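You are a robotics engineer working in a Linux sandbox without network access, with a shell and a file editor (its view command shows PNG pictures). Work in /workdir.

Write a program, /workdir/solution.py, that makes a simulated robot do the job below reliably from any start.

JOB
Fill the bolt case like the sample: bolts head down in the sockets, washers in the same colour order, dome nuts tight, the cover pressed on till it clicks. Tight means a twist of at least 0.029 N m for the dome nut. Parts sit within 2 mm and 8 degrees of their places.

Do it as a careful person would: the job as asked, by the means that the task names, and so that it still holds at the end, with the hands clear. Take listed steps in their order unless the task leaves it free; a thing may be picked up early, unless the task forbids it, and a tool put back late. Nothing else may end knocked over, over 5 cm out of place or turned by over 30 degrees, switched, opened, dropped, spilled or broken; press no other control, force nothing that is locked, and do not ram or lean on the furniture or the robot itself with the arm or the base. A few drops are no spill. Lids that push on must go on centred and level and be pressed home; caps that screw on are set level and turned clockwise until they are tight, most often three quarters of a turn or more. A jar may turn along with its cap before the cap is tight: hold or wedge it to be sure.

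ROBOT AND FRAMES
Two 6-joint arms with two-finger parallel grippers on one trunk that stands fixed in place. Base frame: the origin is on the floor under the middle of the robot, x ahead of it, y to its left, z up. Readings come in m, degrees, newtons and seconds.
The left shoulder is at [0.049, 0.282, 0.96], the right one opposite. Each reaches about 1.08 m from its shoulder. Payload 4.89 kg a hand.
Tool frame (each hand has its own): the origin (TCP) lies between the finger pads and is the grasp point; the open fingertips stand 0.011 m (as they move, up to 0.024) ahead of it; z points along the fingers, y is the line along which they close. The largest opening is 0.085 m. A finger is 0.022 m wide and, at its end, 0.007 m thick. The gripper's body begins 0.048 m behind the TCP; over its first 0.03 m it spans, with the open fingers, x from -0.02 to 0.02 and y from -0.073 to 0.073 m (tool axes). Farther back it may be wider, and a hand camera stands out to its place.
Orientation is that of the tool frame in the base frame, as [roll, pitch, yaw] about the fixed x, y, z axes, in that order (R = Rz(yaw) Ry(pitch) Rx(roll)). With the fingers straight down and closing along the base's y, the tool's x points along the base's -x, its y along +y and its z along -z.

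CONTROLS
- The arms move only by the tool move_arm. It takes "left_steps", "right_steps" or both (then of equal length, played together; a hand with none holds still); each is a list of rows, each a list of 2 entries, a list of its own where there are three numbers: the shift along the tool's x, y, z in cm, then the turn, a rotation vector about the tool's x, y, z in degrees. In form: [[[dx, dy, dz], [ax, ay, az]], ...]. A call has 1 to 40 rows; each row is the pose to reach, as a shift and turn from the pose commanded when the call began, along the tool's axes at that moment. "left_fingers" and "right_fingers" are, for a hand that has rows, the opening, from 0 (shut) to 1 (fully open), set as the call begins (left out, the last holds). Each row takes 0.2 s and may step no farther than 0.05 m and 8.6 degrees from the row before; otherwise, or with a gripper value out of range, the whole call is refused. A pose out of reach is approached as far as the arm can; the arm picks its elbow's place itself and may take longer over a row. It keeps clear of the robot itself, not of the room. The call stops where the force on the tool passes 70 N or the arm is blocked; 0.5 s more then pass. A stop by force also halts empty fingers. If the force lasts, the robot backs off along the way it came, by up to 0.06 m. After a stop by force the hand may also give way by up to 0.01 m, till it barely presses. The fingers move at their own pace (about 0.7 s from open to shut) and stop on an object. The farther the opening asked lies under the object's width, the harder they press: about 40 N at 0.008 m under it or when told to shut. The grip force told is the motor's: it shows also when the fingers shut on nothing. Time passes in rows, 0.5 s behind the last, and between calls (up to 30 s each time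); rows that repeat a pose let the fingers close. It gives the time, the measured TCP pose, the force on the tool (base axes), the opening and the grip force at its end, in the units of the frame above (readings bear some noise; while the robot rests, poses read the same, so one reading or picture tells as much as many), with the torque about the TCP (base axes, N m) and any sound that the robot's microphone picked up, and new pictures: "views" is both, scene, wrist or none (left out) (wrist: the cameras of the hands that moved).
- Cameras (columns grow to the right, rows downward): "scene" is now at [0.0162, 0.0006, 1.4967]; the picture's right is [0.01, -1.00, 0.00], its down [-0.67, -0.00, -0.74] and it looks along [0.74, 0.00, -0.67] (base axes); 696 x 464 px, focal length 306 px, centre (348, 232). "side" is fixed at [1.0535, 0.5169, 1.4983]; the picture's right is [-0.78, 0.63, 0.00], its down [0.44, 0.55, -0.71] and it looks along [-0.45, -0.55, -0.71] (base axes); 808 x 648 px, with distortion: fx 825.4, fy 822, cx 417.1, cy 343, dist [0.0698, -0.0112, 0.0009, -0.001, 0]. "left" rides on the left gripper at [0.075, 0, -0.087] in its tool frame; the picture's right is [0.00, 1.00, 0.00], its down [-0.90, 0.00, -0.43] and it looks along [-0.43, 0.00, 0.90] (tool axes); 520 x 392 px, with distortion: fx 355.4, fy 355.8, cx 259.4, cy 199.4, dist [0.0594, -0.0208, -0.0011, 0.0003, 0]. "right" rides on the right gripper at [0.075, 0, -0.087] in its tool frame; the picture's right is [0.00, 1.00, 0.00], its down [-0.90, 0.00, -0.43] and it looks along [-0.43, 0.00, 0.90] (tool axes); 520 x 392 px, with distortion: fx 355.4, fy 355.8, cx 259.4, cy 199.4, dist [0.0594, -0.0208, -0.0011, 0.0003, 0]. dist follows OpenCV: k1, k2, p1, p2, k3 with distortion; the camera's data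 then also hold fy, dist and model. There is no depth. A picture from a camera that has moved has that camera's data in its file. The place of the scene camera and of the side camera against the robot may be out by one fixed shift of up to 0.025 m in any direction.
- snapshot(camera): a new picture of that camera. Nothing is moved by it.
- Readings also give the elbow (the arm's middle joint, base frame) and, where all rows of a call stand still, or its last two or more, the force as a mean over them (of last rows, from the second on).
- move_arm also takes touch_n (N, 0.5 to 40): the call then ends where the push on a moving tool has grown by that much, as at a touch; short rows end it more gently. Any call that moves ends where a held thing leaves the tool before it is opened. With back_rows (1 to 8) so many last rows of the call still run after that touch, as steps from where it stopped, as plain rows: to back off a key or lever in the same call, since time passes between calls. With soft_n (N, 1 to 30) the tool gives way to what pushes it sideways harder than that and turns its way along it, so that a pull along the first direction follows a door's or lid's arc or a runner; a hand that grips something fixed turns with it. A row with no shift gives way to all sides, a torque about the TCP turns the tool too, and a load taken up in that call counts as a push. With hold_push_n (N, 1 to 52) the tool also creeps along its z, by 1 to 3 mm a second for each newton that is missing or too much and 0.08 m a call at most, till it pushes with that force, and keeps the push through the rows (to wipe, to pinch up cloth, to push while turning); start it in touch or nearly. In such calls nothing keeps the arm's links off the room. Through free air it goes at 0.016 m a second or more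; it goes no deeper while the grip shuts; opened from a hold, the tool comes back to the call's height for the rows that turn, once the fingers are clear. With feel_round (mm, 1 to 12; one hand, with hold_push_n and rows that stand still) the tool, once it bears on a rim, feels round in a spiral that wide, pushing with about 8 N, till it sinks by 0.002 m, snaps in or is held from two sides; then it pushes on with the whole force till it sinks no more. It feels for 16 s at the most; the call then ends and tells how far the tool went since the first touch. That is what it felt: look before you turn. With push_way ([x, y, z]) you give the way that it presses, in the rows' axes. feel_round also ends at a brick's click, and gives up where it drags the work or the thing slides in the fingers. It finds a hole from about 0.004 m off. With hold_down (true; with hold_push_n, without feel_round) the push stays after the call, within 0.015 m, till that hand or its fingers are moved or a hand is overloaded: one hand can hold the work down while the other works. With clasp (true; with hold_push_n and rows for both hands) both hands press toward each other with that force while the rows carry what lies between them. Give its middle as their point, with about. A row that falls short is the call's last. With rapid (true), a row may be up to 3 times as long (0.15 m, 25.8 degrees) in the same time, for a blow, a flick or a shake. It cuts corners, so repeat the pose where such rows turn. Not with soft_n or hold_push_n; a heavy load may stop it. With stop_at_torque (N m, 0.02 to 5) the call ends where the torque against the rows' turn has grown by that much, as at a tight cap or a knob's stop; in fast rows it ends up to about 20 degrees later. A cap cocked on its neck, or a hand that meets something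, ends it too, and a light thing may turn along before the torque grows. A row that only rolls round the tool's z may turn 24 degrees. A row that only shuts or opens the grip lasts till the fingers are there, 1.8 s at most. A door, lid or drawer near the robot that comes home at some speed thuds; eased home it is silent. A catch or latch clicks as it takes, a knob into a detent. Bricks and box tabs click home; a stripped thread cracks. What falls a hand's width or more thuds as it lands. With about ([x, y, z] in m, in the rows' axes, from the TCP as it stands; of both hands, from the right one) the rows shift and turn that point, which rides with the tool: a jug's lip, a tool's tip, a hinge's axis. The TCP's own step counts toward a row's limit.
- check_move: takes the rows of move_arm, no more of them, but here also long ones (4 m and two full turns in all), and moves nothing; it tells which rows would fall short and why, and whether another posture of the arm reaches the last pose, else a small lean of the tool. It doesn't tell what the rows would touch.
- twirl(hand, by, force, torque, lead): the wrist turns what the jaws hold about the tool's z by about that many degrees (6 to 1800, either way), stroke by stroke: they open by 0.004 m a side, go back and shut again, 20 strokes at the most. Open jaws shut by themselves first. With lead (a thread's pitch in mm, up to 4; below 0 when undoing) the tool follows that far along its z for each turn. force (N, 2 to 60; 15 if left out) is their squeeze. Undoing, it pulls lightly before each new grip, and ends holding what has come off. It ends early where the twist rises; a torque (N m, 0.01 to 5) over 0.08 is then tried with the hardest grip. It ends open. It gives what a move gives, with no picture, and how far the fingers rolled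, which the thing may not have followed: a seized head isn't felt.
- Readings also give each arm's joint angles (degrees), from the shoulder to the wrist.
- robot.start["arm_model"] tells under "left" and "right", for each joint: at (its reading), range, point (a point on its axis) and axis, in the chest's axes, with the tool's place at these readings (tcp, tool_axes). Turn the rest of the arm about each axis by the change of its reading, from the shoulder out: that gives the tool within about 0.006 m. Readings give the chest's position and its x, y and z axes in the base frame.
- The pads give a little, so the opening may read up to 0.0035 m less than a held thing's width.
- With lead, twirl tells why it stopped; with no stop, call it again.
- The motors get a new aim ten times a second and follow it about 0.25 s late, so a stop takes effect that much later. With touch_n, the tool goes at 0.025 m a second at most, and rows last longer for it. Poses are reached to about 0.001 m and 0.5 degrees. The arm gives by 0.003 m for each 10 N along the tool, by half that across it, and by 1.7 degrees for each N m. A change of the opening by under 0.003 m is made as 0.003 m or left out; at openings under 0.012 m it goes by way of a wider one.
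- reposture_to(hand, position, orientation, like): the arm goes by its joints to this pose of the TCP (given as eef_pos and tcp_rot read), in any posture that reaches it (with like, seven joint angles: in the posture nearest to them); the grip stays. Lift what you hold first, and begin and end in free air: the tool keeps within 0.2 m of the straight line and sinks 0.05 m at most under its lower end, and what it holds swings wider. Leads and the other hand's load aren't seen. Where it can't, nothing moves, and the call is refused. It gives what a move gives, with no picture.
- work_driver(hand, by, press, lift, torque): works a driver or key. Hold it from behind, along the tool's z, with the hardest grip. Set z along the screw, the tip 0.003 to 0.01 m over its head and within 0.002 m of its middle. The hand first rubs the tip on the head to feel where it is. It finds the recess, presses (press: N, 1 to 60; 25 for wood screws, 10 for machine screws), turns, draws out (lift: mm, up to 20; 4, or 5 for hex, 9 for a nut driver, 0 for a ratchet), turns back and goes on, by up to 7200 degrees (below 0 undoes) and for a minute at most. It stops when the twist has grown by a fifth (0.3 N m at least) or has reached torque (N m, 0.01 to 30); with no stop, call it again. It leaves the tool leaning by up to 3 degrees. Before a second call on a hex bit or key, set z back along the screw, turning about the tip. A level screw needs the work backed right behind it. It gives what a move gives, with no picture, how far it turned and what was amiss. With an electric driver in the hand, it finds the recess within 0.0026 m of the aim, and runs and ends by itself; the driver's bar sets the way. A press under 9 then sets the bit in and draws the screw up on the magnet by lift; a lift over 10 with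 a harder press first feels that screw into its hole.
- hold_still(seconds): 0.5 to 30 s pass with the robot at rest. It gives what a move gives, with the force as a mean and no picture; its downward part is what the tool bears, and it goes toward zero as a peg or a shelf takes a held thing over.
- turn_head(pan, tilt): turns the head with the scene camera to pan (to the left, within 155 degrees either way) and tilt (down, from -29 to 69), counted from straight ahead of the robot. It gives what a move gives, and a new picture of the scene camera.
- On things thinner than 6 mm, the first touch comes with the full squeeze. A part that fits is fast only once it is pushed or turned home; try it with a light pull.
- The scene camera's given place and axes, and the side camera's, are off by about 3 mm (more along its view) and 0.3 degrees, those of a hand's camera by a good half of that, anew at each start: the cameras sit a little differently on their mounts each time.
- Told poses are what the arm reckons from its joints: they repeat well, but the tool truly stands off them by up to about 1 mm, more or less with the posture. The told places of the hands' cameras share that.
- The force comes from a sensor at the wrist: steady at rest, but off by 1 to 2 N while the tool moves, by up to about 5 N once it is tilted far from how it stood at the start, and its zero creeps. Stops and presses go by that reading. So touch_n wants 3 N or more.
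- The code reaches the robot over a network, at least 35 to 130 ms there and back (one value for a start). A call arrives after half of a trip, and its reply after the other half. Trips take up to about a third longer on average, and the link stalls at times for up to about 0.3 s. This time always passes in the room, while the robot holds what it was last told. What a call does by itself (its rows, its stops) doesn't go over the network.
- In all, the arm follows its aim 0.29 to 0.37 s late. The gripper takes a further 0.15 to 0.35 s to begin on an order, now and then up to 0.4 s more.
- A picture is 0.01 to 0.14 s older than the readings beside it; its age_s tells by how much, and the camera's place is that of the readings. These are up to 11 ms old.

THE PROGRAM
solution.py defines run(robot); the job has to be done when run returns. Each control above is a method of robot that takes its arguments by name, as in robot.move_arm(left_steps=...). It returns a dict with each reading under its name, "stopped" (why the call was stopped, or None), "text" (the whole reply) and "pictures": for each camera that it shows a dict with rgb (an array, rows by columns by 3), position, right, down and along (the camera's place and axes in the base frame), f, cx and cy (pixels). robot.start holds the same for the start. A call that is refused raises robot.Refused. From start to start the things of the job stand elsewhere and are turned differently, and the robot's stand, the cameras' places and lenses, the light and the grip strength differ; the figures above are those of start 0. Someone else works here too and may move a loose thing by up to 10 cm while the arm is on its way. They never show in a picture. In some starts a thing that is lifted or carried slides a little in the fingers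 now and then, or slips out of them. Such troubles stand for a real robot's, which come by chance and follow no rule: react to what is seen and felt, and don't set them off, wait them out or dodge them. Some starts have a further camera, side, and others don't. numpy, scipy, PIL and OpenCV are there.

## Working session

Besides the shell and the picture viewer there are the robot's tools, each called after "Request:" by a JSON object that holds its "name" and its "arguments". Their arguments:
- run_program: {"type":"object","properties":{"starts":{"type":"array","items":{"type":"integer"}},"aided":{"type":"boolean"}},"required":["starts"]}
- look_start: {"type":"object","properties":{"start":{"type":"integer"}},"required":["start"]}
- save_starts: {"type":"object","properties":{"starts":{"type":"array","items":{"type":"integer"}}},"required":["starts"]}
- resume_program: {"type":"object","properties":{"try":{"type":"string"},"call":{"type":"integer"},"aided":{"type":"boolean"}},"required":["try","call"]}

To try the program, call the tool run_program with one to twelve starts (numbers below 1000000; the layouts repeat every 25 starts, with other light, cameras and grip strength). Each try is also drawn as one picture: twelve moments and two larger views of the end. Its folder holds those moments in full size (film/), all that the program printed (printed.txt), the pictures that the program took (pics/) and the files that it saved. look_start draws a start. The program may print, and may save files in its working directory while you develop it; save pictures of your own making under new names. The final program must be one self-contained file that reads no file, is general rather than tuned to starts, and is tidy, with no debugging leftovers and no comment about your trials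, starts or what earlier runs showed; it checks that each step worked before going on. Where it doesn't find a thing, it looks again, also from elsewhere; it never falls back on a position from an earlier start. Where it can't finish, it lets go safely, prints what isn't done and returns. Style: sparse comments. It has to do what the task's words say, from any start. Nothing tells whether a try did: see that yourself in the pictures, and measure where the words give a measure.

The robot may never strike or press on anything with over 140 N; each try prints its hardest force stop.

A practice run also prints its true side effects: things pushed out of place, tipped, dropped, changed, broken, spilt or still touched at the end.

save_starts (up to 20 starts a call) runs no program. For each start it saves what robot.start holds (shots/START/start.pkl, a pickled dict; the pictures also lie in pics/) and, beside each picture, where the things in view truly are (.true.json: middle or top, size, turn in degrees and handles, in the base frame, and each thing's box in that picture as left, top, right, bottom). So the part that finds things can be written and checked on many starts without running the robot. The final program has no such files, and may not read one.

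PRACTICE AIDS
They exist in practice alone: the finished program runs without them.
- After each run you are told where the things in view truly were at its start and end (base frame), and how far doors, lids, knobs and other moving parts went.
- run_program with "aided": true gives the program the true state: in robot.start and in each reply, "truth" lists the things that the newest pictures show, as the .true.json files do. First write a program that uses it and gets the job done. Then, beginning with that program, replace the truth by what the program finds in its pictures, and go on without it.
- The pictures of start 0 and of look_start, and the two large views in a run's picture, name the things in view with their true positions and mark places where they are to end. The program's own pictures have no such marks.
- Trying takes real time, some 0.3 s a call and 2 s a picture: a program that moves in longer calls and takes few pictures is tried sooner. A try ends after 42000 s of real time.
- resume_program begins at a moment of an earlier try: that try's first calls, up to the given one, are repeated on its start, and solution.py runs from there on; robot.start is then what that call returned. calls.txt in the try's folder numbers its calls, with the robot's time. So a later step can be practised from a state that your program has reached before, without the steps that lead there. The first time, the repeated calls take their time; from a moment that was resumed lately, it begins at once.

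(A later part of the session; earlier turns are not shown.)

```bash
cd /workdir; cat > summ.py <<'E'
import json,glob,pickle,sys
import numpy as np
for s in sorted(int(x.split('/')[1]) for x in glob.glob('shots/*')):
    st=pickle.load(open(f'shots/{s}/start.pkl','rb'))
    th={}
    for f in glob.glob(f'shots/{s}/pics/*.true.json'):
        for t in json.load(open(f))['things']:
            th[(t['name'],tuple(t['centre']))]=t
    print('==',s,list(st['pictures']),st['left_eef_pos'],st['left_tcp_rot'],st['right_eef_pos'],st['right_tcp_rot'],st['chest position'],st['head pan, tilt'],{c:(p['rgb'].shape[:2],p['f']) for c,p in st['pictures'].items()})
    for k in sorted(th):
        t=th[k]; print('   ',t['name'],t['centre'],t['size'],t['yaw'],t['tilt'],t['foot_top_z'])
E
python3 summ.py | head -230
```

```text
== 0 ['scene', 'right', 'left', 'side'] [0.5015, 0.2513, 1.1388] [179.9, -0.1, 179.9] [0.6068, -0.1173, 1.0521] [179.9, 0.0, 180.0] [0.0001, -0.0002, 0.96] [0.4, 42.0] {'scene': ((464, 696), 305.9), 'right': ((392, 520), 355.4), 'left': ((392, 520), 355.4), 'side': ((648, 808), 825.4)}
    blue trim washer [0.706, 0.177, 0.803] [0.02, 0.019, 0.006] 92.0 0 [0.8, 0.806]
    bolt case tray [0.8, -0.005, 0.81] [0.17, 0.052, 0.014] -90.0 0 [0.803, 0.817]
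    clear case cover [0.716, 0.051, 0.817] [0.168, 0.05, 0.034] -86.0 0 [0.8, 0.834]
    dome nut [0.778, -0.147, 0.806] [0.01, 0.012, 0.012] -98.0 0 [0.8, 0.812]
    dome nut [0.782, -0.201, 0.806] [0.01, 0.012, 0.012] 43.0 0 [0.8, 0.812]
    dome nut [0.867, -0.206, 0.806] [0.01, 0.012, 0.012] 45.0 0 [0.8, 0.812]
    dome nut [0.912, -0.23, 0.806] [0.01, 0.012, 0.012] 61.0 0 [0.8, 0.812]
    finished sample [0.895, -0.005, 0.834] [0.18, 0.056, 0.068] -90.0 0 [0.8, 0.868]
    green trim washer [0.811, 0.146, 0.803] [0.02, 0.019, 0.006] 136.0 0 [0.8, 0.806]
    purple trim washer [0.736, 0.255, 0.803] [0.02, 0.019, 0.006] -92.0 0 [0.8, 0.806]
    red trim washer [0.768, 0.203, 0.803] [0.02, 0.019, 0.006] 68.0 0 [0.8, 0.806]
    short plate bolt [0.705, 0.217, 0.808] [0.01, 0.012, 0.016] 70.0 0 [0.8, 0.816]
    short plate bolt [0.742, -0.201, 0.808] [0.01, 0.012, 0.016] 65.0 0 [0.8, 0.816]
    short plate bolt [0.772, 0.265, 0.808] [0.01, 0.012, 0.016] 87.0 0 [0.8, 0.816]
    short plate bolt [0.817, 0.252, 0.808] [0.01, 0.012, 0.016] -137.0 0 [0.8, 0.816]
== 1 ['scene', 'right', 'left', 'side'] [0.5417, 0.1448, 1.1102] [-180.0, 0.0, 180.0] [0.5154, -0.2195, 1.0993] [-180.0, 0.0, 180.0] [-0.0001, -0.0, 0.96] [3.7, 33.3] {'scene': ((464, 696), 294.7), 'right': ((392, 520), 355.4), 'left': ((392, 520), 355.4), 'side': ((648, 808), 909.6)}
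    blue trim washer [0.915, 0.105, 0.803] [0.02, 0.019, 0.006] -131.0 0 [0.8, 0.806]
    bolt case tray [0.8, -0.105, 0.81] [0.17, 0.052, 0.014] -90.0 0 [0.803, 0.817]
    clear case cover [0.691, -0.128, 0.817] [0.168, 0.05, 0.034] 79.0 0 [0.8, 0.834]
    dome nut [0.762, -0.336, 0.806] [0.01, 0.012, 0.012] -81.0 0 [0.8, 0.812]
    dome nut [0.766, -0.246, 0.806] [0.01, 0.012, 0.012] -117.0 0 [0.8, 0.812]
    dome nut [0.832, -0.253, 0.806] [0.01, 0.012, 0.012] 130.0 0 [0.8, 0.812]
    dome nut [0.87, -0.277, 0.806] [0.01, 0.012, 0.012] 122.0 0 [0.8, 0.812]
    green trim washer [0.744, 0.117, 0.803] [0.02, 0.019, 0.006] -45.0 0 [0.8, 0.806]
    purple trim washer [0.897, 0.038, 0.803] [0.02, 0.019, 0.006] -68.0 0 [0.8, 0.806]
    red trim washer [0.756, 0.052, 0.803] [0.02, 0.019, 0.006] -7.0 0 [0.8, 0.806]
    short plate bolt [0.683, 0.088, 0.808] [0.01, 0.012, 0.016] 82.0 0 [0.8, 0.816]
    short plate bolt [0.71, 0.164, 0.808] [0.01, 0.012, 0.016] -148.0 0 [0.8, 0.816]
    short plate bolt [0.837, 0.061, 0.808] [0.01, 0.012, 0.016] -94.0 0 [0.8, 0.816]
    short plate bolt [0.878, 0.077, 0.808] [0.01, 0.012, 0.016] 40.0 0 [0.8, 0.816]
== 2 ['scene', 'right', 'left', 'side'] [0.6058, 0.2452, 1.1078] [-180.0, 0.0, 180.0] [0.6457, -0.2849, 1.0796] [180.0, 0.0, -180.0] [0.0, -0.0002, 0.9603] [-2.9, 42.2] {'scene': ((464, 696), 311.7), 'right': ((392, 520), 355.4), 'left': ((392, 520), 355.4), 'side': ((648, 808), 839.9)}
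    blue trim washer [0.746, 0.175, 0.803] [0.02, 0.019, 0.006] 81.0 0 [0.8, 0.806]
    bolt case tray [0.8, -0.005, 0.81] [0.17, 0.052, 0.014] -90.0 0 [0.803, 0.817]
    clear case cover [0.708, -0.029, 0.817] [0.168, 0.05, 0.034] -93.0 0 [0.8, 0.834]
    dome nut [0.737, -0.167, 0.806] [0.01, 0.012, 0.012] 64.0 0 [0.8, 0.812]
    dome nut [0.768, -0.229, 0.806] [0.01, 0.012, 0.012] 64.0 0 [0.8, 0.812]
    dome nut [0.866, -0.133, 0.806] [0.01, 0.012, 0.012] 162.0 0 [0.8, 0.812]
    dome nut [0.869, -0.235, 0.806] [0.01, 0.012, 0.012] 37.0 0 [0.8, 0.812]
    finished sample [0.895, -0.005, 0.834] [0.18, 0.056, 0.068] -90.0 0 [0.8, 0.868]
    green trim washer [0.793, 0.284, 0.803] [0.02, 0.019, 0.006] -128.0 0 [0.8, 0.806]
    purple trim washer [0.687, 0.132, 0.803] [0.02, 0.019, 0.006] -166.0 0 [0.8, 0.806]
    red trim washer [0.695, -0.213, 0.803] [0.02, 0.019, 0.006] 168.0 0 [0.8, 0.806]
    short plate bolt [0.677, 0.217, 0.808] [0.01, 0.012, 0.016] 168.0 0 [0.8, 0.816]
    short plate bolt [0.833, 0.203, 0.808] [0.01, 0.012, 0.016] 121.0 0 [0.8, 0.816]
    short plate bolt [0.893, 0.197, 0.808] [0.01, 0.012, 0.016] -120.0 0 [0.8, 0.816]
    short plate bolt [0.901, -0.162, 0.808] [0.01, 0.012, 0.016] 154.0 0 [0.8, 0.816]
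== 3 ['scene', 'right', 'left', 'side'] [0.5368, 0.412, 1.1155] [-180.0, 0.1, -180.0] [0.5449, -0.1303, 1.1149] [180.0, 0.0, 180.0] [-0.0002, -0.0, 0.9599] [6.8, 43.9] {'scene': ((464, 696), 343.7), 'right': ((392, 520), 355.4), 'left': ((392, 520), 355.4), 'side': ((648, 808), 791.9)}
    blue trim washer [0.884, 0.345, 0.803] [0.02, 0.019, 0.006] 110.0 0 [0.8, 0.806]
    clear case cover [0.754, 0.1, 0.817] [0.168, 0.05, 0.034] -97.0 0 [0.8, 0.834]
    dome nut [0.774, -0.096, 0.806] [0.01, 0.012, 0.012] -50.0 0 [0.8, 0.812]
    dome nut [0.798, -0.066, 0.806] [0.01, 0.012, 0.012] -76.0 0 [0.8, 0.812]
    dome nut [0.837, -0.13, 0.806] [0.01, 0.012, 0.012] -127.0 0 [0.8, 0.812]
    dome nut [0.973, -0.088, 0.806] [0.01, 0.012, 0.012] -86.0 0 [0.8, 0.812]
    green trim washer [0.962, -0.045, 0.803] [0.02, 0.019, 0.006] -93.0 0 [0.8, 0.806]
    purple trim washer [0.73, 0.321, 0.803] [0.02, 0.019, 0.006] -97.0 0 [0.8, 0.806]
    red trim washer [0.819, 0.27, 0.803] [0.02, 0.019, 0.006] 166.0 0 [0.8, 0.806]
    short plate bolt [0.839, -0.093, 0.808] [0.01, 0.012, 0.016] -77.0 0 [0.8, 0.816]
    short plate bolt [0.856, 0.262, 0.808] [0.01, 0.012, 0.016] 110.0 0 [0.8, 0.816]
    short plate bolt [0.869, 0.39, 0.808] [0.01, 0.012, 0.016] -93.0 0 [0.8, 0.816]
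    short plate bolt [0.967, 0.234, 0.808] [0.01, 0.012, 0.016] 139.0 0 [0.8, 0.816]
== 4 ['scene', 'right', 'left', 'side'] [0.5635, 0.4074, 1.1267] [180.0, 0.0, 180.0] [0.5364, -0.1623, 1.0574] [-180.0, 0.0, 179.9] [0.0001, 0.0001, 0.96] [6.6, 39.9] {'scene': ((464, 696), 264.4), 'right': ((392, 520), 355.4), 'left': ((392, 520), 355.4), 'side': ((648, 808), 801.5)}
    blue trim washer [0.888, 0.352, 0.803] [0.02, 0.019, 0.006] -178.0 0 [0.8, 0.806]
    clear case cover [0.755, 0.023, 0.817] [0.168, 0.05, 0.034] -100.0 0 [0.8, 0.834]
    dome nut [0.77, 0.152, 0.806] [0.01, 0.012, 0.012] 79.0 0 [0.8, 0.812]
    dome nut [0.809, -0.136, 0.806] [0.01, 0.012, 0.012] -10.0 0 [0.8, 0.812]
    dome nut [0.848, -0.118, 0.806] [0.01, 0.012, 0.012] -47.0 0 [0.8, 0.812]
    dome nut [0.927, 0.191, 0.806] [0.01, 0.012, 0.012] -146.0 0 [0.8, 0.812]
    green trim washer [0.73, 0.155, 0.803] [0.02, 0.019, 0.006] 19.0 0 [0.8, 0.806]
    purple trim washer [0.792, 0.252, 0.803] [0.02, 0.019, 0.006] -44.0 0 [0.8, 0.806]
    red trim washer [0.766, 0.322, 0.803] [0.02, 0.019, 0.006] -28.0 0 [0.8, 0.806]
    short plate bolt [0.728, 0.299, 0.808] [0.01, 0.012, 0.016] 174.0 0 [0.8, 0.816]
    short plate bolt [0.789, 0.2, 0.808] [0.01, 0.012, 0.016] -64.0 0 [0.8, 0.816]
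    short plate bolt [0.892, 0.211, 0.808] [0.01, 0.012, 0.016] -103.0 0 [0.8, 0.816]
    short plate bolt [0.92, 0.26, 0.808] [0.01, 0.012, 0.016] -75.0 0 [0.8, 0.816]
== 5 ['scene', 'right', 'left', 'side'] [0.4039, 0.5894, 1.0658] [180.0, 0.0, -180.0] [0.4983, -0.2564, 1.0973] [-180.0, 0.0, -180.0] [-0.0001, -0.0001, 0.96] [9.8, 32.8] {'scene': ((464, 696), 273.9), 'right': ((392, 520), 355.4), 'left': ((392, 520), 355.4), 'side': ((648, 808), 909.6)}
    blue trim washer [0.793, 0.222, 0.803] [0.02, 0.019, 0.006] 159.0 0 [0.8, 0.806]
    clear case cover [0.747, -0.011, 0.817] [0.168, 0.05, 0.034] -90.0 0 [0.8, 0.834]
    dome nut [0.751, -0.163, 0.806] [0.01, 0.012, 0.012] 76.0 0 [0.8, 0.812]
    dome nut [0.779, -0.199, 0.806] [0.01, 0.012, 0.012] 170.0 0 [0.8, 0.812]
    dome nut [0.794, 0.12, 0.806] [0.01, 0.012, 0.012] -144.0 0 [0.8, 0.812]
    dome nut [0.923, -0.237, 0.806] [0.01, 0.012, 0.012] -69.0 0 [0.8, 0.812]
    green trim washer [0.95, 0.16, 0.803] [0.02, 0.019, 0.006] 29.0 0 [0.8, 0.806]
    purple trim washer [0.908, 0.162, 0.803] [0.02, 0.019, 0.006] 172.0 0 [0.8, 0.806]
    red trim washer [0.79, -0.139, 0.803] [0.02, 0.019, 0.006] 139.0 0 [0.8, 0.806]
    short plate bolt [0.727, 0.108, 0.808] [0.01, 0.012, 0.016] -37.0 0 [0.8, 0.816]
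    short plate bolt [0.813, 0.153, 0.808] [0.01, 0.012, 0.016] 24.0 0 [0.8, 0.816]
    short plate bolt [0.859, 0.271, 0.808] [0.01, 0.012, 0.016] 46.0 0 [0.8, 0.816]
    short plate bolt [0.923, -0.121, 0.808] [0.01, 0.012, 0.016] 96.0 0 [0.8, 0.816]
== 6 ['scene', 'right', 'left', 'side'] [0.5857, 0.2289, 1.1045] [-180.0, 0.0, 180.0] [0.5163, -0.2186, 1.1346] [-180.0, 0.0, -180.0] [-0.0001, -0.0001, 0.96] [-7.7, 43.6] {'scene': ((464, 696), 310.2), 'right': ((392, 520), 355.4), 'left': ((392, 520), 355.4), 'side': ((648, 808), 779.8)}
    blue trim washer [0.77, 0.162, 0.803] [0.02, 0.019, 0.006] -53.0 0 [0.8, 0.806]
    clear case cover [0.703, -0.119, 0.817] [0.168, 0.05, 0.034] -96.0 0 [0.8, 0.834]
    dome nut [0.717, -0.248, 0.806] [0.01, 0.012, 0.012] -3.0 0 [0.8, 0.812]
    dome nut [0.718, -0.278, 0.806] [0.01, 0.012, 0.012] 122.0 0 [0.8, 0.812]
    dome nut [0.765, -0.254, 0.806] [0.01, 0.012, 0.012] 137.0 0 [0.8, 0.812]
    dome nut [0.907, -0.284, 0.806] [0.01, 0.012, 0.012] 137.0 0 [0.8, 0.812]
    green trim washer [0.889, 0.081, 0.803] [0.02, 0.019, 0.006] 105.0 0 [0.8, 0.806]
    purple trim washer [0.814, 0.139, 0.803] [0.02, 0.019, 0.006] 48.0 0 [0.8, 0.806]
    red trim washer [0.725, 0.141, 0.803] [0.02, 0.019, 0.006] 71.0 0 [0.8, 0.806]
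    short plate bolt [0.665, 0.003, 0.808] [0.01, 0.012, 0.016] 46.0 0 [0.8, 0.816]
    short plate bolt [0.673, 0.154, 0.808] [0.01, 0.012, 0.016] 154.0 0 [0.8, 0.816]
    short plate bolt [0.877, 0.123, 0.808] [0.01, 0.012, 0.016] 130.0 0 [0.8, 0.816]
    short plate bolt [0.922, 0.118, 0.808] [0.01, 0.012, 0.016] 60.0 0 [0.8, 0.816]
== 7 ['scene', 'right', 'left', 'side'] [0.521, 0.206, 1.0504] [179.9, 0.0, 179.9] [0.6132, -0.2275, 1.0976] [180.0, 0.0, 180.0] [0.0, -0.0, 0.9602] [16.6, 37.0] {'scene': ((464, 696), 295.7), 'right': ((392, 520), 355.4), 'left': ((392, 520), 355.4), 'side': ((648, 808), 837.3)}
    blue trim washer [0.718, 0.144, 0.803] [0.02, 0.019, 0.006] -161.0 0 [0.8, 0.806]
    bolt case tray [0.8, -0.005, 0.81] [0.17, 0.052, 0.014] -90.0 0 [0.803, 0.817]
    clear case cover [0.699, -0.064, 0.817] [0.168, 0.05, 0.034] -94.0 0 [0.8, 0.834]
    dome nut [0.754, -0.198, 0.806] [0.01, 0.012, 0.012] -16.0 0 [0.8, 0.812]
    dome nut [0.754, -0.152, 0.806] [0.01, 0.012, 0.012] -172.0 0 [0.8, 0.812]
    dome nut [0.79, -0.209, 0.806] [0.01, 0.012, 0.012] -23.0 0 [0.8, 0.812]
    dome nut [0.886, -0.244, 0.806] [0.01, 0.012, 0.012] 18.0 0 [0.8, 0.812]
    finished sample [0.895, -0.005, 0.834] [0.18, 0.056, 0.068] -90.0 0 [0.8, 0.868]
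    green trim washer [0.836, 0.304, 0.803] [0.02, 0.019, 0.006] 140.0 0 [0.8, 0.806]
    purple trim washer [0.716, 0.057, 0.803] [0.02, 0.019, 0.006] 126.0 0 [0.8, 0.806]
    red trim washer [0.9, 0.183, 0.803] [0.02, 0.019, 0.006] 20.0 0 [0.8, 0.806]
    short plate bolt [0.734, 0.279, 0.808] [0.01, 0.012, 0.016] -97.0 0 [0.8, 0.816]
    short plate bolt [0.778, 0.16, 0.808] [0.01, 0.012, 0.016] -94.0 0 [0.8, 0.816]
    short plate bolt [0.83, -0.159, 0.808] [0.01, 0.012, 0.016] 138.0 0 [0.8, 0.816]
    short plate bolt [0.875, 0.112, 0.808] [0.01, 0.012, 0.016] 148.0 0 [0.8, 0.816]
== 8 ['scene', 'right', 'left', 'side'] [0.5762, 0.34, 1.1033] [-180.0, 0.0, 180.0] [0.5413, -0.1455, 1.1325] [-180.0, 0.0, 180.0] [0.0001, 0.0, 0.9599] [1.7, 40.0] {'scene': ((464, 696), 305.8), 'right': ((392, 520), 355.4), 'left': ((392, 520), 355.4), 'side': ((648, 808), 865.4)}
    blue trim washer [0.801, 0.184, 0.803] [0.02, 0.019, 0.006] -160.0 0 [0.8, 0.806]
    clear case cover [0.767, -0.005, 0.817] [0.168, 0.05, 0.034] -85.0 0 [0.8, 0.834]
    dome nut [0.754, -0.241, 0.806] [0.01, 0.012, 0.012] 35.0 0 [0.8, 0.812]
    dome nut [0.778, 0.112, 0.806] [0.01, 0.012, 0.012] -8.0 0 [0.8, 0.812]
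    dome nut [0.821, -0.198, 0.806] [0.01, 0.012, 0.012] 85.0 0 [0.8, 0.812]
    dome nut [0.901, -0.176, 0.806] [0.01, 0.012, 0.012] -8.0 0 [0.8, 0.812]
    green trim washer [0.885, 0.207, 0.803] [0.02, 0.019, 0.006] -62.0 0 [0.8, 0.806]
    purple trim washer [0.731, 0.149, 0.803] [0.02, 0.019, 0.006] 107.0 0 [0.8, 0.806]
    red trim washer [0.882, 0.297, 0.803] [0.02, 0.019, 0.006] 141.0 0 [0.8, 0.806]
    short plate bolt [0.711, -0.018, 0.808] [0.01, 0.012, 0.016] 64.0 0 [0.8, 0.816]
    short plate bolt [0.769, 0.265, 0.808] [0.01, 0.012, 0.016] 36.0 0 [0.8, 0.816]
    short plate bolt [0.927, -0.129, 0.808] [0.01, 0.012, 0.016] -20.0 0 [0.8, 0.816]
    short plate bolt [0.964, 0.217, 0.808] [0.01, 0.012, 0.016] -83.0 0 [0.8, 0.816]
== 9 ['scene', 'right', 'left', 'side'] [0.5762, 0.2973, 1.133] [180.0, 0.0, -180.0] [0.53, -0.1837, 1.0745] [-180.0, 0.0, -180.0] [-0.0001, -0.0, 0.96] [7.7, 42.0] {'scene': ((464, 696), 357.4), 'right': ((392, 520), 355.4), 'left': ((392, 520), 355.4), 'side': ((648, 808), 873.6)}
    blue trim washer [0.738, 0.274, 0.803] [0.02, 0.019, 0.006] -91.0 0 [0.8, 0.806]
    bolt case tray [0.8, 0.045, 0.81] [0.17, 0.052, 0.014] -90.0 0 [0.803, 0.817]
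    clear case cover [0.703, 0.076, 0.817] [0.168, 0.05, 0.034] 69.0 0 [0.8, 0.834]
    dome nut [0.681, -0.143, 0.806] [0.01, 0.012, 0.012] -118.0 0 [0.8, 0.812]
    dome nut [0.695, -0.05, 0.806] [0.01, 0.012, 0.012] -147.0 0 [0.8, 0.812]
    dome nut [0.7, -0.084, 0.806] [0.01, 0.012, 0.012] 119.0 0 [0.8, 0.812]
    dome nut [0.791, -0.089, 0.806] [0.01, 0.012, 0.012] 172.0 0 [0.8, 0.812]
    green trim washer [0.817, 0.197, 0.803] [0.02, 0.019, 0.006] 178.0 0 [0.8, 0.806]
    purple trim washer [0.904, 0.247, 0.803] [0.02, 0.019, 0.006] 0.0 0 [0.8, 0.806]
    red trim washer [0.883, 0.162, 0.803] [0.02, 0.019, 0.006] -177.0 0 [0.8, 0.806]
    short plate bolt [0.801, 0.28, 0.808] [0.01, 0.012, 0.016] -32.0 0 [0.8, 0.816]
    short plate bolt [0.833, 0.352, 0.808] [0.01, 0.012, 0.016] 41.0 0 [0.8, 0.816]
    short plate bolt [0.855, 0.21, 0.808] [0.01, 0.012, 0.016] -26.0 0 [0.8, 0.816]
    short plate bolt [0.876, -0.076, 0.808] [0.01, 0.012, 0.016] 111.0 0 [0.8, 0.816]
== 10 ['scene', 'right', 'left', 'side'] [0.5009, 0.2511, 1.1147] [-180.0, 0.0, 179.9] [0.6769, -0.2466, 1.055] [-180.0, 0.0, 180.0] [-0.0, -0.0, 0.9601] [8.4, 43.1] {'scene': ((464, 696), 270.3), 'right': ((392, 520), 355.4), 'left': ((392, 520), 355.4), 'side': ((648, 808), 874.7)}
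    blue trim washer [0.749, 0.212, 0.803] [0.02, 0.019, 0.006] 38.0 0 [0.8, 0.806]
    bolt case tray [0.8, 0.045, 0.81] [0.17, 0.052, 0.014] -90.0 0 [0.803, 0.817]
    clear case cover [0.703, 0.043, 0.817] [0.168, 0.05, 0.034] -84.0 0 [0.8, 0.834]
    dome nut [0.673, -0.143, 0.806] [0.01, 0.012, 0.012] -59.0 0 [0.8, 0.812]
    dome nut [0.758, -0.123, 0.806] [0.01, 0.012, 0.012] -11.0 0 [0.8, 0.812]
    dome nut [0.874, 0.168, 0.806] [0.01, 0.012, 0.012] -13.0 0 [0.8, 0.812]
    dome nut [0.909, -0.109, 0.806] [0.01, 0.012, 0.012] -113.0 0 [0.8, 0.812]
    finished sample [0.895, 0.045, 0.834] [0.18, 0.056, 0.068] -90.0 0 [0.8, 0.868]
    green trim washer [0.864, 0.243, 0.803] [0.02, 0.019, 0.006] -15.0 0 [0.8, 0.806]
    ink pad [1.03, -0.135, 0.808] [0.11, 0.144, 0.016] -90.0 0 [0.8, 0.816]
    purple trim washer [0.746, 0.307, 0.803] [0.02, 0.019, 0.006] -140.0 0 [0.8, 0.806]
    red trim washer [0.743, 0.254, 0.803] [0.02, 0.019, 0.006] 18.0 0 [0.8, 0.806]
    short plate bolt [0.796, 0.27, 0.808] [0.01, 0.012, 0.016] 62.0 0 [0.8, 0.816]
    short plate bolt [0.817, 0.185, 0.808] [0.01, 0.012, 0.016] 120.0 0 [0.8, 0.816]
    short plate bolt [0.82, 0.238, 0.808] [0.01, 0.012, 0.016] 21.0 0 [0.8, 0.816]
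    short plate bolt [0.864, -0.079, 0.808] [0.01, 0.012, 0.016] 35.0 0 [0.8, 0.816]
== 11 ['scene', 'right', 'left', 'side'] [0.6552, 0.4113, 1.1055] [180.0, 0.1, 179.9] [0.5458, -0.1298, 1.0452] [179.9, 0.1, 179.9] [-0.0001, -0.0, 0.9599] [3.2, 38.4] {'scene': ((464, 696), 323.1), 'right': ((392, 520), 355.4), 'left': ((392, 520), 355.4), 'side': ((648, 808), 860.6)}
    blue trim washer [0.9, 0.197, 0.803] [0.02, 0.019, 0.006] -72.0 0 [0.8, 0.806]
    clear case cover [0.811, 0.045, 0.817] [0.168, 0.05, 0.034] -90.0 0 [0.8, 0.834]
    dome nut [0.783, -0.172, 0.806] [0.01, 0.012, 0.012] 14.0 0 [0.8, 0.812]
    dome nut [0.861, 0.211, 0.806] [0.01, 0.012, 0.012] 173.0 0 [0.8, 0.812]
    dome nut [0.9, -0.13, 0.806] [0.01, 0.012, 0.012] 24.0 0 [0.8, 0.812]
    dome nut [0.967, -0.112, 0.806] [0.01, 0.012, 0.012] -152.0 0 [0.8, 0.812]
    green trim washer [0.836, 0.247, 0.803] [0.02, 0.019, 0.006] 61.0 0 [0.8, 0.806]
    purple trim washer [0.803, 0.16, 0.803] [0.02, 0.019, 0.006] 71.0 0 [0.8, 0.806]
    red trim washer [0.777, 0.232, 0.803] [0.02, 0.019, 0.006] -128.0 0 [0.8, 0.806]
    short plate bolt [0.817, 0.202, 0.808] [0.01, 0.012, 0.016] 31.0 0 [0.8, 0.816]
    short plate bolt [0.873, 0.276, 0.808] [0.01, 0.012, 0.016] -9.0 0 [0.8, 0.816]
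    short plate bolt [0.887, 0.308, 0.808] [0.01, 0.012, 0.016] -84.0 0 [0.8, 0.816]
    short plate bolt [0.939, 0.197, 0.808] [0.01, 0.012, 0.016] -108.0 0 [0.8, 0.816]
== 12 ['scene', 'right', 'left', 'side'] [0.6228, 0.3349, 1.1002] [-180.0, 0.0, 180.0] [0.596, -0.1492, 1.0645] [180.0, 0.0, 180.0] [-0.0001, 0.0001, 0.96] [7.5, 39.6] {'scene': ((464, 696), 345.2), 'right': ((392, 520), 355.4), 'left': ((392, 520), 355.4), 'side': ((648, 808), 802.4)}
    blue trim washer [0.813, -0.137, 0.803] [0.02, 0.019, 0.006] -128.0 0 [0.8, 0.806]
    bolt case tray [0.85, 0.045, 0.81] [0.17, 0.052, 0.014] -90.0 0 [0.803, 0.817]
    clear case cover [0.805, 0.32, 0.817] [0.168, 0.05, 0.034] -101.0 0 [0.8, 0.834]
    dome nut [0.731, 0.014, 0.806] [0.01, 0.012, 0.012] 73.0 0 [0.8, 0.812]
    dome nut [0.767, -0.102, 0.806] [0.01, 0.012, 0.012] 63.0 0 [0.8, 0.812]
    dome nut [0.782, -0.008, 0.806] [0.01, 0.012, 0.012] 41.0 0 [0.8, 0.812]
    dome nut [0.855, -0.149, 0.806] [0.01, 0.012, 0.012] -115.0 0 [0.8, 0.812]
    green trim washer [0.731, 0.205, 0.803] [0.02, 0.019, 0.006] 71.0 0 [0.8, 0.806]
    purple trim washer [0.877, 0.292, 0.803] [0.02, 0.019, 0.006] 97.0 0 [0.8, 0.806]
    red trim washer [0.951, 0.287, 0.803] [0.02, 0.019, 0.006] 132.0 0 [0.8, 0.806]
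    short plate bolt [0.753, 0.045, 0.808] [0.01, 0.012, 0.016] -176.0 0 [0.8, 0.816]
    short plate bolt [0.769, -0.047, 0.808] [0.01, 0.012, 0.016] -162.0 0 [0.8, 0.816]
    short plate bolt [0.88, 0.206, 0.808] [0.01, 0.012, 0.016] 26.0 0 [0.8, 0.816]
    short plate bolt [0.901, 0.16, 0.808] [0.01, 0.012, 0.016] 78.0 0 [0.8, 0.816]
== 13 ['scene', 'right', 'left', 'side'] [0.5033, 0.2454, 1.139] [180.0, 0.0, 179.9] [0.5814, -0.1941, 1.0655] [180.0, -0.1, 180.0] [0.0, -0.0, 0.9599] [-5.3, 40.6] {'scene': ((464, 696), 270.7), 'right': ((392, 520), 355.4), 'left': ((392, 520), 355.4), 'side': ((648, 808), 805.9)}
    blue trim washer [0.783, 0.134, 0.803] [0.02, 0.019, 0.006] -154.0 0 [0.8, 0.806]
    bolt case tray [0.85, -0.105, 0.81] [0.17, 0.052, 0.014] -90.0 0 [0.803, 0.817]
    clear case cover [0.848, 0.053, 0.817] [0.168, 0.05, 0.034] 20.0 0 [0.8, 0.834]
    dome nut [0.732, -0.021, 0.806] [0.01, 0.012, 0.012] 0.0 0 [0.8, 0.812]
    dome nut [0.764, -0.227, 0.806] [0.01, 0.012, 0.012] 69.0 0 [0.8, 0.812]
    dome nut [0.774, -0.305, 0.806] [0.01, 0.012, 0.012] 103.0 0 [0.8, 0.812]
    dome nut [0.783, -0.093, 0.806] [0.01, 0.012, 0.012] -114.0 0 [0.8, 0.812]
    finished sample [0.945, -0.105, 0.834] [0.18, 0.056, 0.068] -90.0 0 [0.8, 0.868]
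    green trim washer [0.968, 0.097, 0.803] [0.02, 0.019, 0.006] -19.0 0 [0.8, 0.806]
    purple trim washer [0.909, 0.196, 0.803] [0.02, 0.019, 0.006] 71.0 0 [0.8, 0.806]
    red trim washer [0.82, 0.182, 0.803] [0.02, 0.019, 0.006] -92.0 0 [0.8, 0.806]
    short plate bolt [0.721, -0.06, 0.808] [0.01, 0.012, 0.016] -137.0 0 [0.8, 0.816]
    short plate bolt [0.805, 0.246, 0.808] [0.01, 0.012, 0.016] 135.0 0 [0.8, 0.816]
    short plate bolt [0.853, -0.249, 0.808] [0.01, 0.012, 0.016] 125.0 0 [0.8, 0.816]
    short plate bolt [0.879, 0.156, 0.808] [0.01, 0.012, 0.016] -44.0 0 [0.8, 0.816]
== 14 ['scene', 'right', 'left', 'side'] [0.5024, 0.2482, 1.0983] [-180.0, 0.0, -180.0] [0.5175, -0.2155, 1.1259] [179.9, 0.0, -180.0] [0.0001, -0.0, 0.9598] [0.5, 44.4] {'scene': ((464, 696), 321.2), 'right': ((392, 520), 355.4), 'left': ((392, 520), 355.4), 'side': ((648, 808), 827.1)}
    blue trim washer [0.673, 0.19, 0.803] [0.02, 0.019, 0.006] 129.0 0 [0.8, 0.806]
    bolt case tray [0.75, -0.005, 0.81] [0.17, 0.052, 0.014] -90.0 0 [0.803, 0.817]
    clear case cover [0.67, -0.12, 0.817] [0.168, 0.05, 0.034] 94.0 0 [0.8, 0.834]
    dome nut [0.605, -0.145, 0.806] [0.01, 0.012, 0.012] -78.0 0 [0.8, 0.812]
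    dome nut [0.617, -0.078, 0.806] [0.01, 0.012, 0.012] -171.0 0 [0.8, 0.812]
    dome nut [0.678, -0.236, 0.806] [0.01, 0.012, 0.012] -137.0 0 [0.8, 0.812]
    dome nut [0.742, -0.172, 0.806] [0.01, 0.012, 0.012] -113.0 0 [0.8, 0.812]
    green trim washer [0.76, 0.208, 0.803] [0.02, 0.019, 0.006] -177.0 0 [0.8, 0.806]
    purple trim washer [0.682, 0.282, 0.803] [0.02, 0.019, 0.006] -19.0 0 [0.8, 0.806]
    red trim washer [0.813, 0.2, 0.803] [0.02, 0.019, 0.006] -162.0 0 [0.8, 0.806]
    short plate bolt [0.623, -0.005, 0.808] [0.01, 0.012, 0.016] -56.0 0 [0.8, 0.816]
    short plate bolt [0.727, 0.263, 0.808] [0.01, 0.012, 0.016] 143.0 0 [0.8, 0.816]
    short plate bolt [0.805, -0.174, 0.808] [0.01, 0.012, 0.016] -170.0 0 [0.8, 0.816]
    short plate bolt [0.824, 0.122, 0.808] [0.01, 0.012, 0.016] 135.0 0 [0.8, 0.816]
== 15 ['scene', 'right', 'left', 'side'] [0.5319, 0.1763, 1.0733] [-180.0, 0.0, 180.0] [0.582, -0.3609, 1.0618] [-180.0, 0.0, -180.0] [0.0001, -0.0001, 0.9599] [-2.2, 44.1] {'scene': ((464, 696), 329.3), 'right': ((392, 520), 355.4), 'left': ((392, 520), 355.4), 'side': ((648, 808), 909.6)}
    blue trim washer [0.726, 0.053, 0.803] [0.02, 0.019, 0.006] -157.0 0 [0.8, 0.806]
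    bolt case tray [0.75, -0.105, 0.81] [0.17, 0.052, 0.014] -90.0 0 [0.803, 0.817]
    clear case cover [0.668, -0.077, 0.817] [0.168, 0.05, 0.034] -87.0 0 [0.8, 0.834]
    dome nut [0.615, -0.109, 0.806] [0.01, 0.012, 0.012] -33.0 0 [0.8, 0.812]Traceback (most recent call last):
  File "/workdir/summ.py", line 11, in <module>
    t=th[k]; print('   ',t['name'],t['centre'],t['size'],t['yaw'],t['tilt'],t['foot_top_z'])
             ~~~~~^^^^^^^^^^^^^^^^^^^^^^^^^^^^^^^^^^^^^^^^^^^^^^^^^^^^^^^^^^^^^^^^^^^^^^^^^^
BrokenPipeError: [Errno 32] Broken pipe
```

```bash
cd /workdir; mkdir -p v; python3 - <<'E'
import json,glob,pickle,cv2
import numpy as np
for s in range(25):
    th={}
    for f in glob.glob(f'shots/{s}/pics/*.true.json'):
        for t in json.load(open(f))['things']:
            th[(t['name'],tuple(t['centre']))]=t
    sm=np.array([k[1] for k in th if 'washer' in k[0] or 'nut' in k[0] or 'plate bolt' in k[0]])
    D=np.linalg.norm(sm[:,None,:2]-sm[None,:,:2],axis=2)+np.eye(len(sm))
    print(s,len(sm),sm.min(0)[:2],sm.max(0)[:2],'mind %.3f'%D.min(),[(k[0][:9],k[1][:2],th[k]['yaw']) for k in th if not('washer' in k[0] or 'nut' in k[0] or 'plate bolt' in k[0])], set(t['tilt'] for t in th.values()), set(t['foot_top_z'][0] for t in th.values()))
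im=cv2.imread('shots/0/pics/000_side.png')
cv2.imwrite('v/a.png',cv2.resize(im[280:620,70:520],None,fx=2.6,fy=2.6,interpolation=cv2.INTER_CUBIC))
ims=[cv2.imread(f'shots/{s}/pics/000_side.png') for s in range(1,7)]
cv2.imwrite('v/b.png',cv2.resize(np.vstack([np.hstack(ims[:3]),np.hstack(ims[3:])]),None,fx=.75,fy=.75,interpolation=cv2.INTER_AREA))
E
```

```text
0 12 [ 0.705 -0.23 ] [0.912 0.265] mind 0.037 [('clear cas', (0.716, 0.051), -86.0), ('bolt case', (0.8, -0.005), -90.0), ('finished ', (0.895, -0.005), -90.0)] {0} {0.8, 0.803}
1 12 [ 0.683 -0.336] [0.915 0.164] mind 0.043 [('clear cas', (0.691, -0.128), 79.0), ('bolt case', (0.8, -0.105), -90.0)] {0} {0.8, 0.803}
2 12 [ 0.677 -0.235] [0.901 0.284] mind 0.045 [('clear cas', (0.708, -0.029), -93.0), ('bolt case', (0.8, -0.005), -90.0), ('finished ', (0.895, -0.005), -90.0)] {0} {0.8, 0.803}
3 12 [ 0.73 -0.13] [0.973 0.39 ] mind 0.037 [('clear cas', (0.754, 0.1), -97.0)] {0} {0.8}
4 12 [ 0.728 -0.136] [0.927 0.352] mind 0.040 [('clear cas', (0.755, 0.023), -100.0)] {0} {0.8}
5 12 [ 0.727 -0.237] [0.95  0.271] mind 0.038 [('clear cas', (0.747, -0.011), -90.0)] {0} {0.8}
6 12 [ 0.665 -0.284] [0.922 0.162] mind 0.030 [('clear cas', (0.703, -0.119), -96.0)] {0} {0.8}
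7 12 [ 0.716 -0.244] [0.9   0.304] mind 0.038 [('clear cas', (0.699, -0.064), -94.0), ('bolt case', (0.8, -0.005), -90.0), ('finished ', (0.895, -0.005), -90.0)] {0} {0.8, 0.803}
8 12 [ 0.711 -0.241] [0.964 0.297] mind 0.054 [('clear cas', (0.767, -0.005), -85.0)] {0} {0.8}
9 12 [ 0.681 -0.143] [0.904 0.352] mind 0.034 [('clear cas', (0.703, 0.076), 69.0), ('bolt case', (0.8, 0.045), -90.0)] {0} {0.8, 0.803}
10 12 [ 0.673 -0.143] [0.909 0.307] mind 0.040 [('clear cas', (0.703, 0.043), -84.0), ('bolt case', (0.8, 0.045), -90.0), ('finished ', (0.895, 0.045), -90.0), ('ink pad', (1.03, -0.135), -90.0)] {0} {0.8, 0.803}
11 12 [ 0.777 -0.172] [0.967 0.308] mind 0.035 [('clear cas', (0.811, 0.045), -90.0)] {0} {0.8}
12 12 [ 0.731 -0.149] [0.951 0.292] mind 0.038 [('clear cas', (0.805, 0.32), -101.0), ('bolt case', (0.85, 0.045), -90.0)] {0} {0.8, 0.803}
13 12 [ 0.721 -0.305] [0.968 0.246] mind 0.041 [('clear cas', (0.848, 0.053), 20.0), ('bolt case', (0.85, -0.105), -90.0), ('finished ', (0.945, -0.105), -90.0)] {0} {0.8, 0.803}
14 12 [ 0.605 -0.236] [0.824 0.282] mind 0.049 [('clear cas', (0.67, -0.12), 94.0), ('bolt case', (0.75, -0.005), -90.0)] {0} {0.8, 0.803}
15 12 [ 0.615 -0.351] [0.842 0.197] mind 0.041 [('clear cas', (0.668, -0.077), -87.0), ('bolt case', (0.75, -0.105), -90.0), ('finished ', (0.845, -0.105), -90.0)] {0} {0.8, 0.803}
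16 12 [ 0.68 -0.19] [0.911 0.398] mind 0.037 [('clear cas', (0.694, 0.063), -83.0), ('bolt case', (0.8, 0.045), -90.0)] {0} {0.8, 0.803}
17 12 [ 0.776 -0.079] [1.003 0.433] mind 0.042 [('clear cas', (0.818, 0.08), -92.0)] {0} {0.8}
18 12 [ 0.775 -0.245] [0.953 0.204] mind 0.032 [('clear cas', (0.82, -0.029), 87.0)] {0} {0.8}
19 12 [ 0.609 -0.271] [0.838 0.162] mind 0.044 [('clear cas', (0.666, -0.055), -91.0), ('bolt case', (0.75, -0.055), -90.0)] {0} {0.8, 0.803}
20 12 [ 0.781 -0.137] [0.966 0.34 ] mind 0.041 [('clear cas', (0.813, 0.072), -97.0)] {0} {0.8}
21 12 [ 0.772 -0.142] [0.985 0.313] mind 0.039 [('clear cas', (0.811, 0.045), -90.0), ('bolt case', (0.9, 0.045), -90.0)] {0} {0.8, 0.803}
22 12 [ 0.689 -0.164] [0.849 0.336] mind 0.031 [('clear cas', (0.7, 0.074), -96.0), ('bolt case', (0.8, 0.045), -90.0)] {0} {0.8, 0.803}
23 12 [ 0.674 -0.161] [0.864 0.36 ] mind 0.032 [('clear cas', (0.715, -0.004), 91.0), ('bolt case', (0.8, 0.045), -90.0)] {0} {0.8, 0.803}
24 12 [ 0.706 -0.274] [0.953 0.208] mind 0.044 [('clear cas', (0.766, -0.128), -83.0)] {0} {0.8}
```

View /workdir/v/a.png

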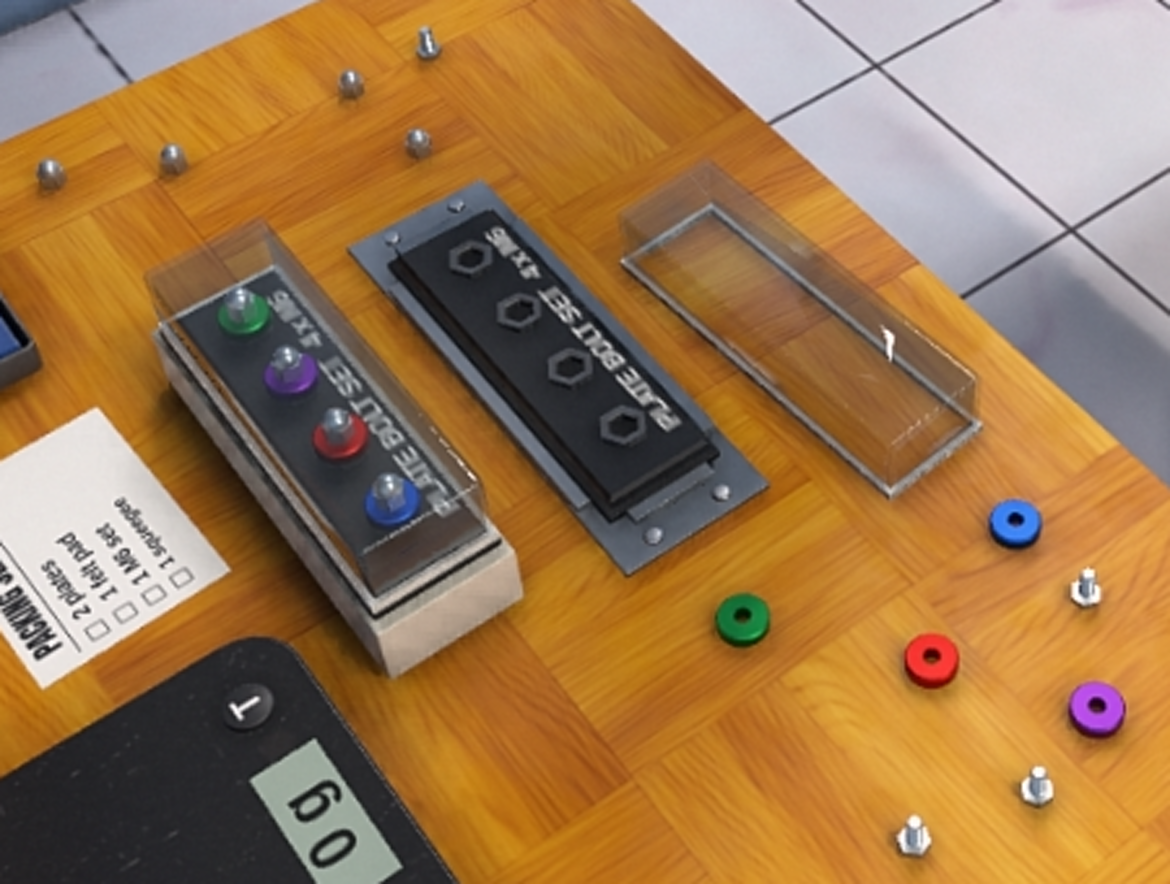

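View /workdir/v/b.png

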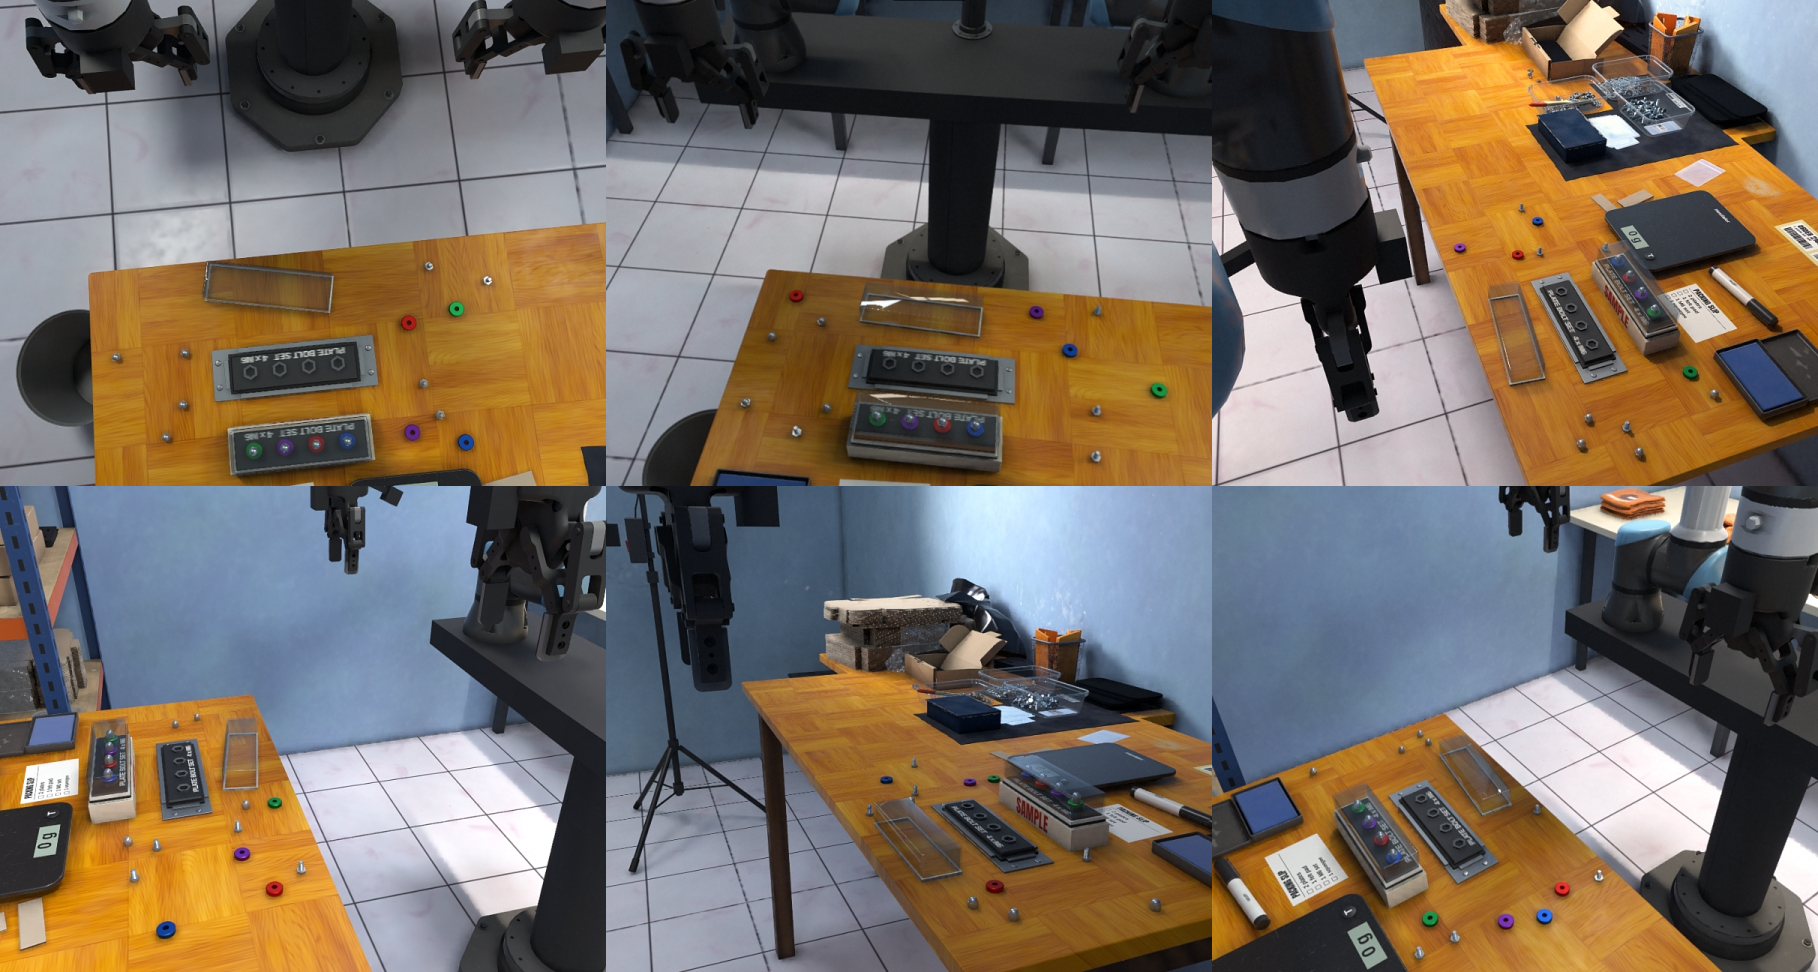

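```bash
cd /workdir; cat > lib0.py <<'E'
import numpy as np, cv2, pickle
from scipy.spatial.transform import Rotation as Rot
def down(yaw=0., pitch=0.):
    return (Rot.from_euler('z',yaw,degrees=True)*Rot.from_euler('y',pitch,degrees=True)).as_matrix()@np.diag([-1.,1,-1])
class Hand:
    def __init__(s,robot,name):
        s.r=robot; s.n=name; s.take(robot.start); s.cp=s.p.copy(); s.cR=s.R.copy()
    def take(s,o):
        s.o=o; s.p=np.array(o[s.n+'_eef_pos']); s.R=Rot.from_euler('xyz',o[s.n+'_tcp_rot'],degrees=True).as_matrix()
    def sync(s):
        s.cp=s.p.copy(); s.cR=s.R.copy()
    def go(s,p,R=None,fingers=None,step=0.04,hold=0,n=None,verbose=False,**kw):
        p=np.array(p,float); R=s.cR if R is None else R
        d=s.cR.T@(p-s.cp); w=Rot.from_matrix(s.cR.T@R).as_rotvec(degrees=True)
        n=n or int(max(1,np.ceil(np.linalg.norm(d)/step),np.ceil(np.linalg.norm(w)/8.)))
        rows=[[(d*100*k/n).tolist(),(w*k/n).tolist()] for k in list(range(1,n+1))+[n]*hold]
        a={s.n+'_steps':rows}
        if fingers is not None: a[s.n+'_fingers']=fingers
        o=s.r.move_arm(**a,**kw); s.take(o); s.cp=p; s.cR=R
        print(s.n,'t=%.1f'%o['clock'],'cmd',np.round(p,4),'err',np.round((s.p-p)*1000,1),np.round(Rot.from_matrix(s.R@R.T).as_rotvec(degrees=True),2),'F',o[s.n+'_wrist_force'],'op',o[s.n+'_opening'],o[s.n+'_finger_force'],o['stopped'] or '')
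        if verbose: print(o['text'])
        if o['stopped']: s.sync()
        return o
E
cat lib0.py > solution.py; cat >> solution.py <<'E'
def run(robot):
    R=Hand(robot,'right'); L=Hand(robot,'left'); log=[]
    def shot(h,*a,**k):
        o=h.go(*a,views='wrist',**k); log.append(o); return o
    o=shot(R,[0.75,-0.005,1.05],down(),verbose=True,hold=2)
    print({k:v for k,v in o.items() if k not in('text','pictures','truth')})
    print(o['truth'])
    shot(R,[0.8,-0.005,0.95],down(),hold=2)
    shot(R,[0.8,-0.005,0.88],down(),hold=2)
    shot(R,[0.8,-0.005,0.85],down(),hold=2)
    shot(R,[0.8,-0.005,0.85],down(),fingers=0,hold=5)
    shot(R,[0.8,-0.005,0.92],down(),fingers=1,hold=2)
    shot(R,[0.895,-0.005,0.92],down(),hold=2)
    shot(R,[0.72,0.05,0.92],down(),hold=2)
    shot(R,[0.742,-0.201,0.92],down(),hold=2)
    shot(R,[0.742,-0.201,0.84],down(),hold=2)
    shot(R,[0.742,-0.201,0.82],down(),hold=2)
    shot(R,[0.742,-0.201,0.82],down(),fingers=.25,hold=4)
    shot(R,[0.742,-0.201,0.9],down(),fingers=1,hold=2)
    shot(R,[0.80,-0.201,0.86],down(0,25),hold=2)
    shot(L,[0.75,0.22,0.9],down(),hold=2)
    shot(L,[0.75,0.22,0.85],down(),hold=2)
    pickle.dump(log,open('log.pkl','wb'))
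E
```

```text
(no output)
```

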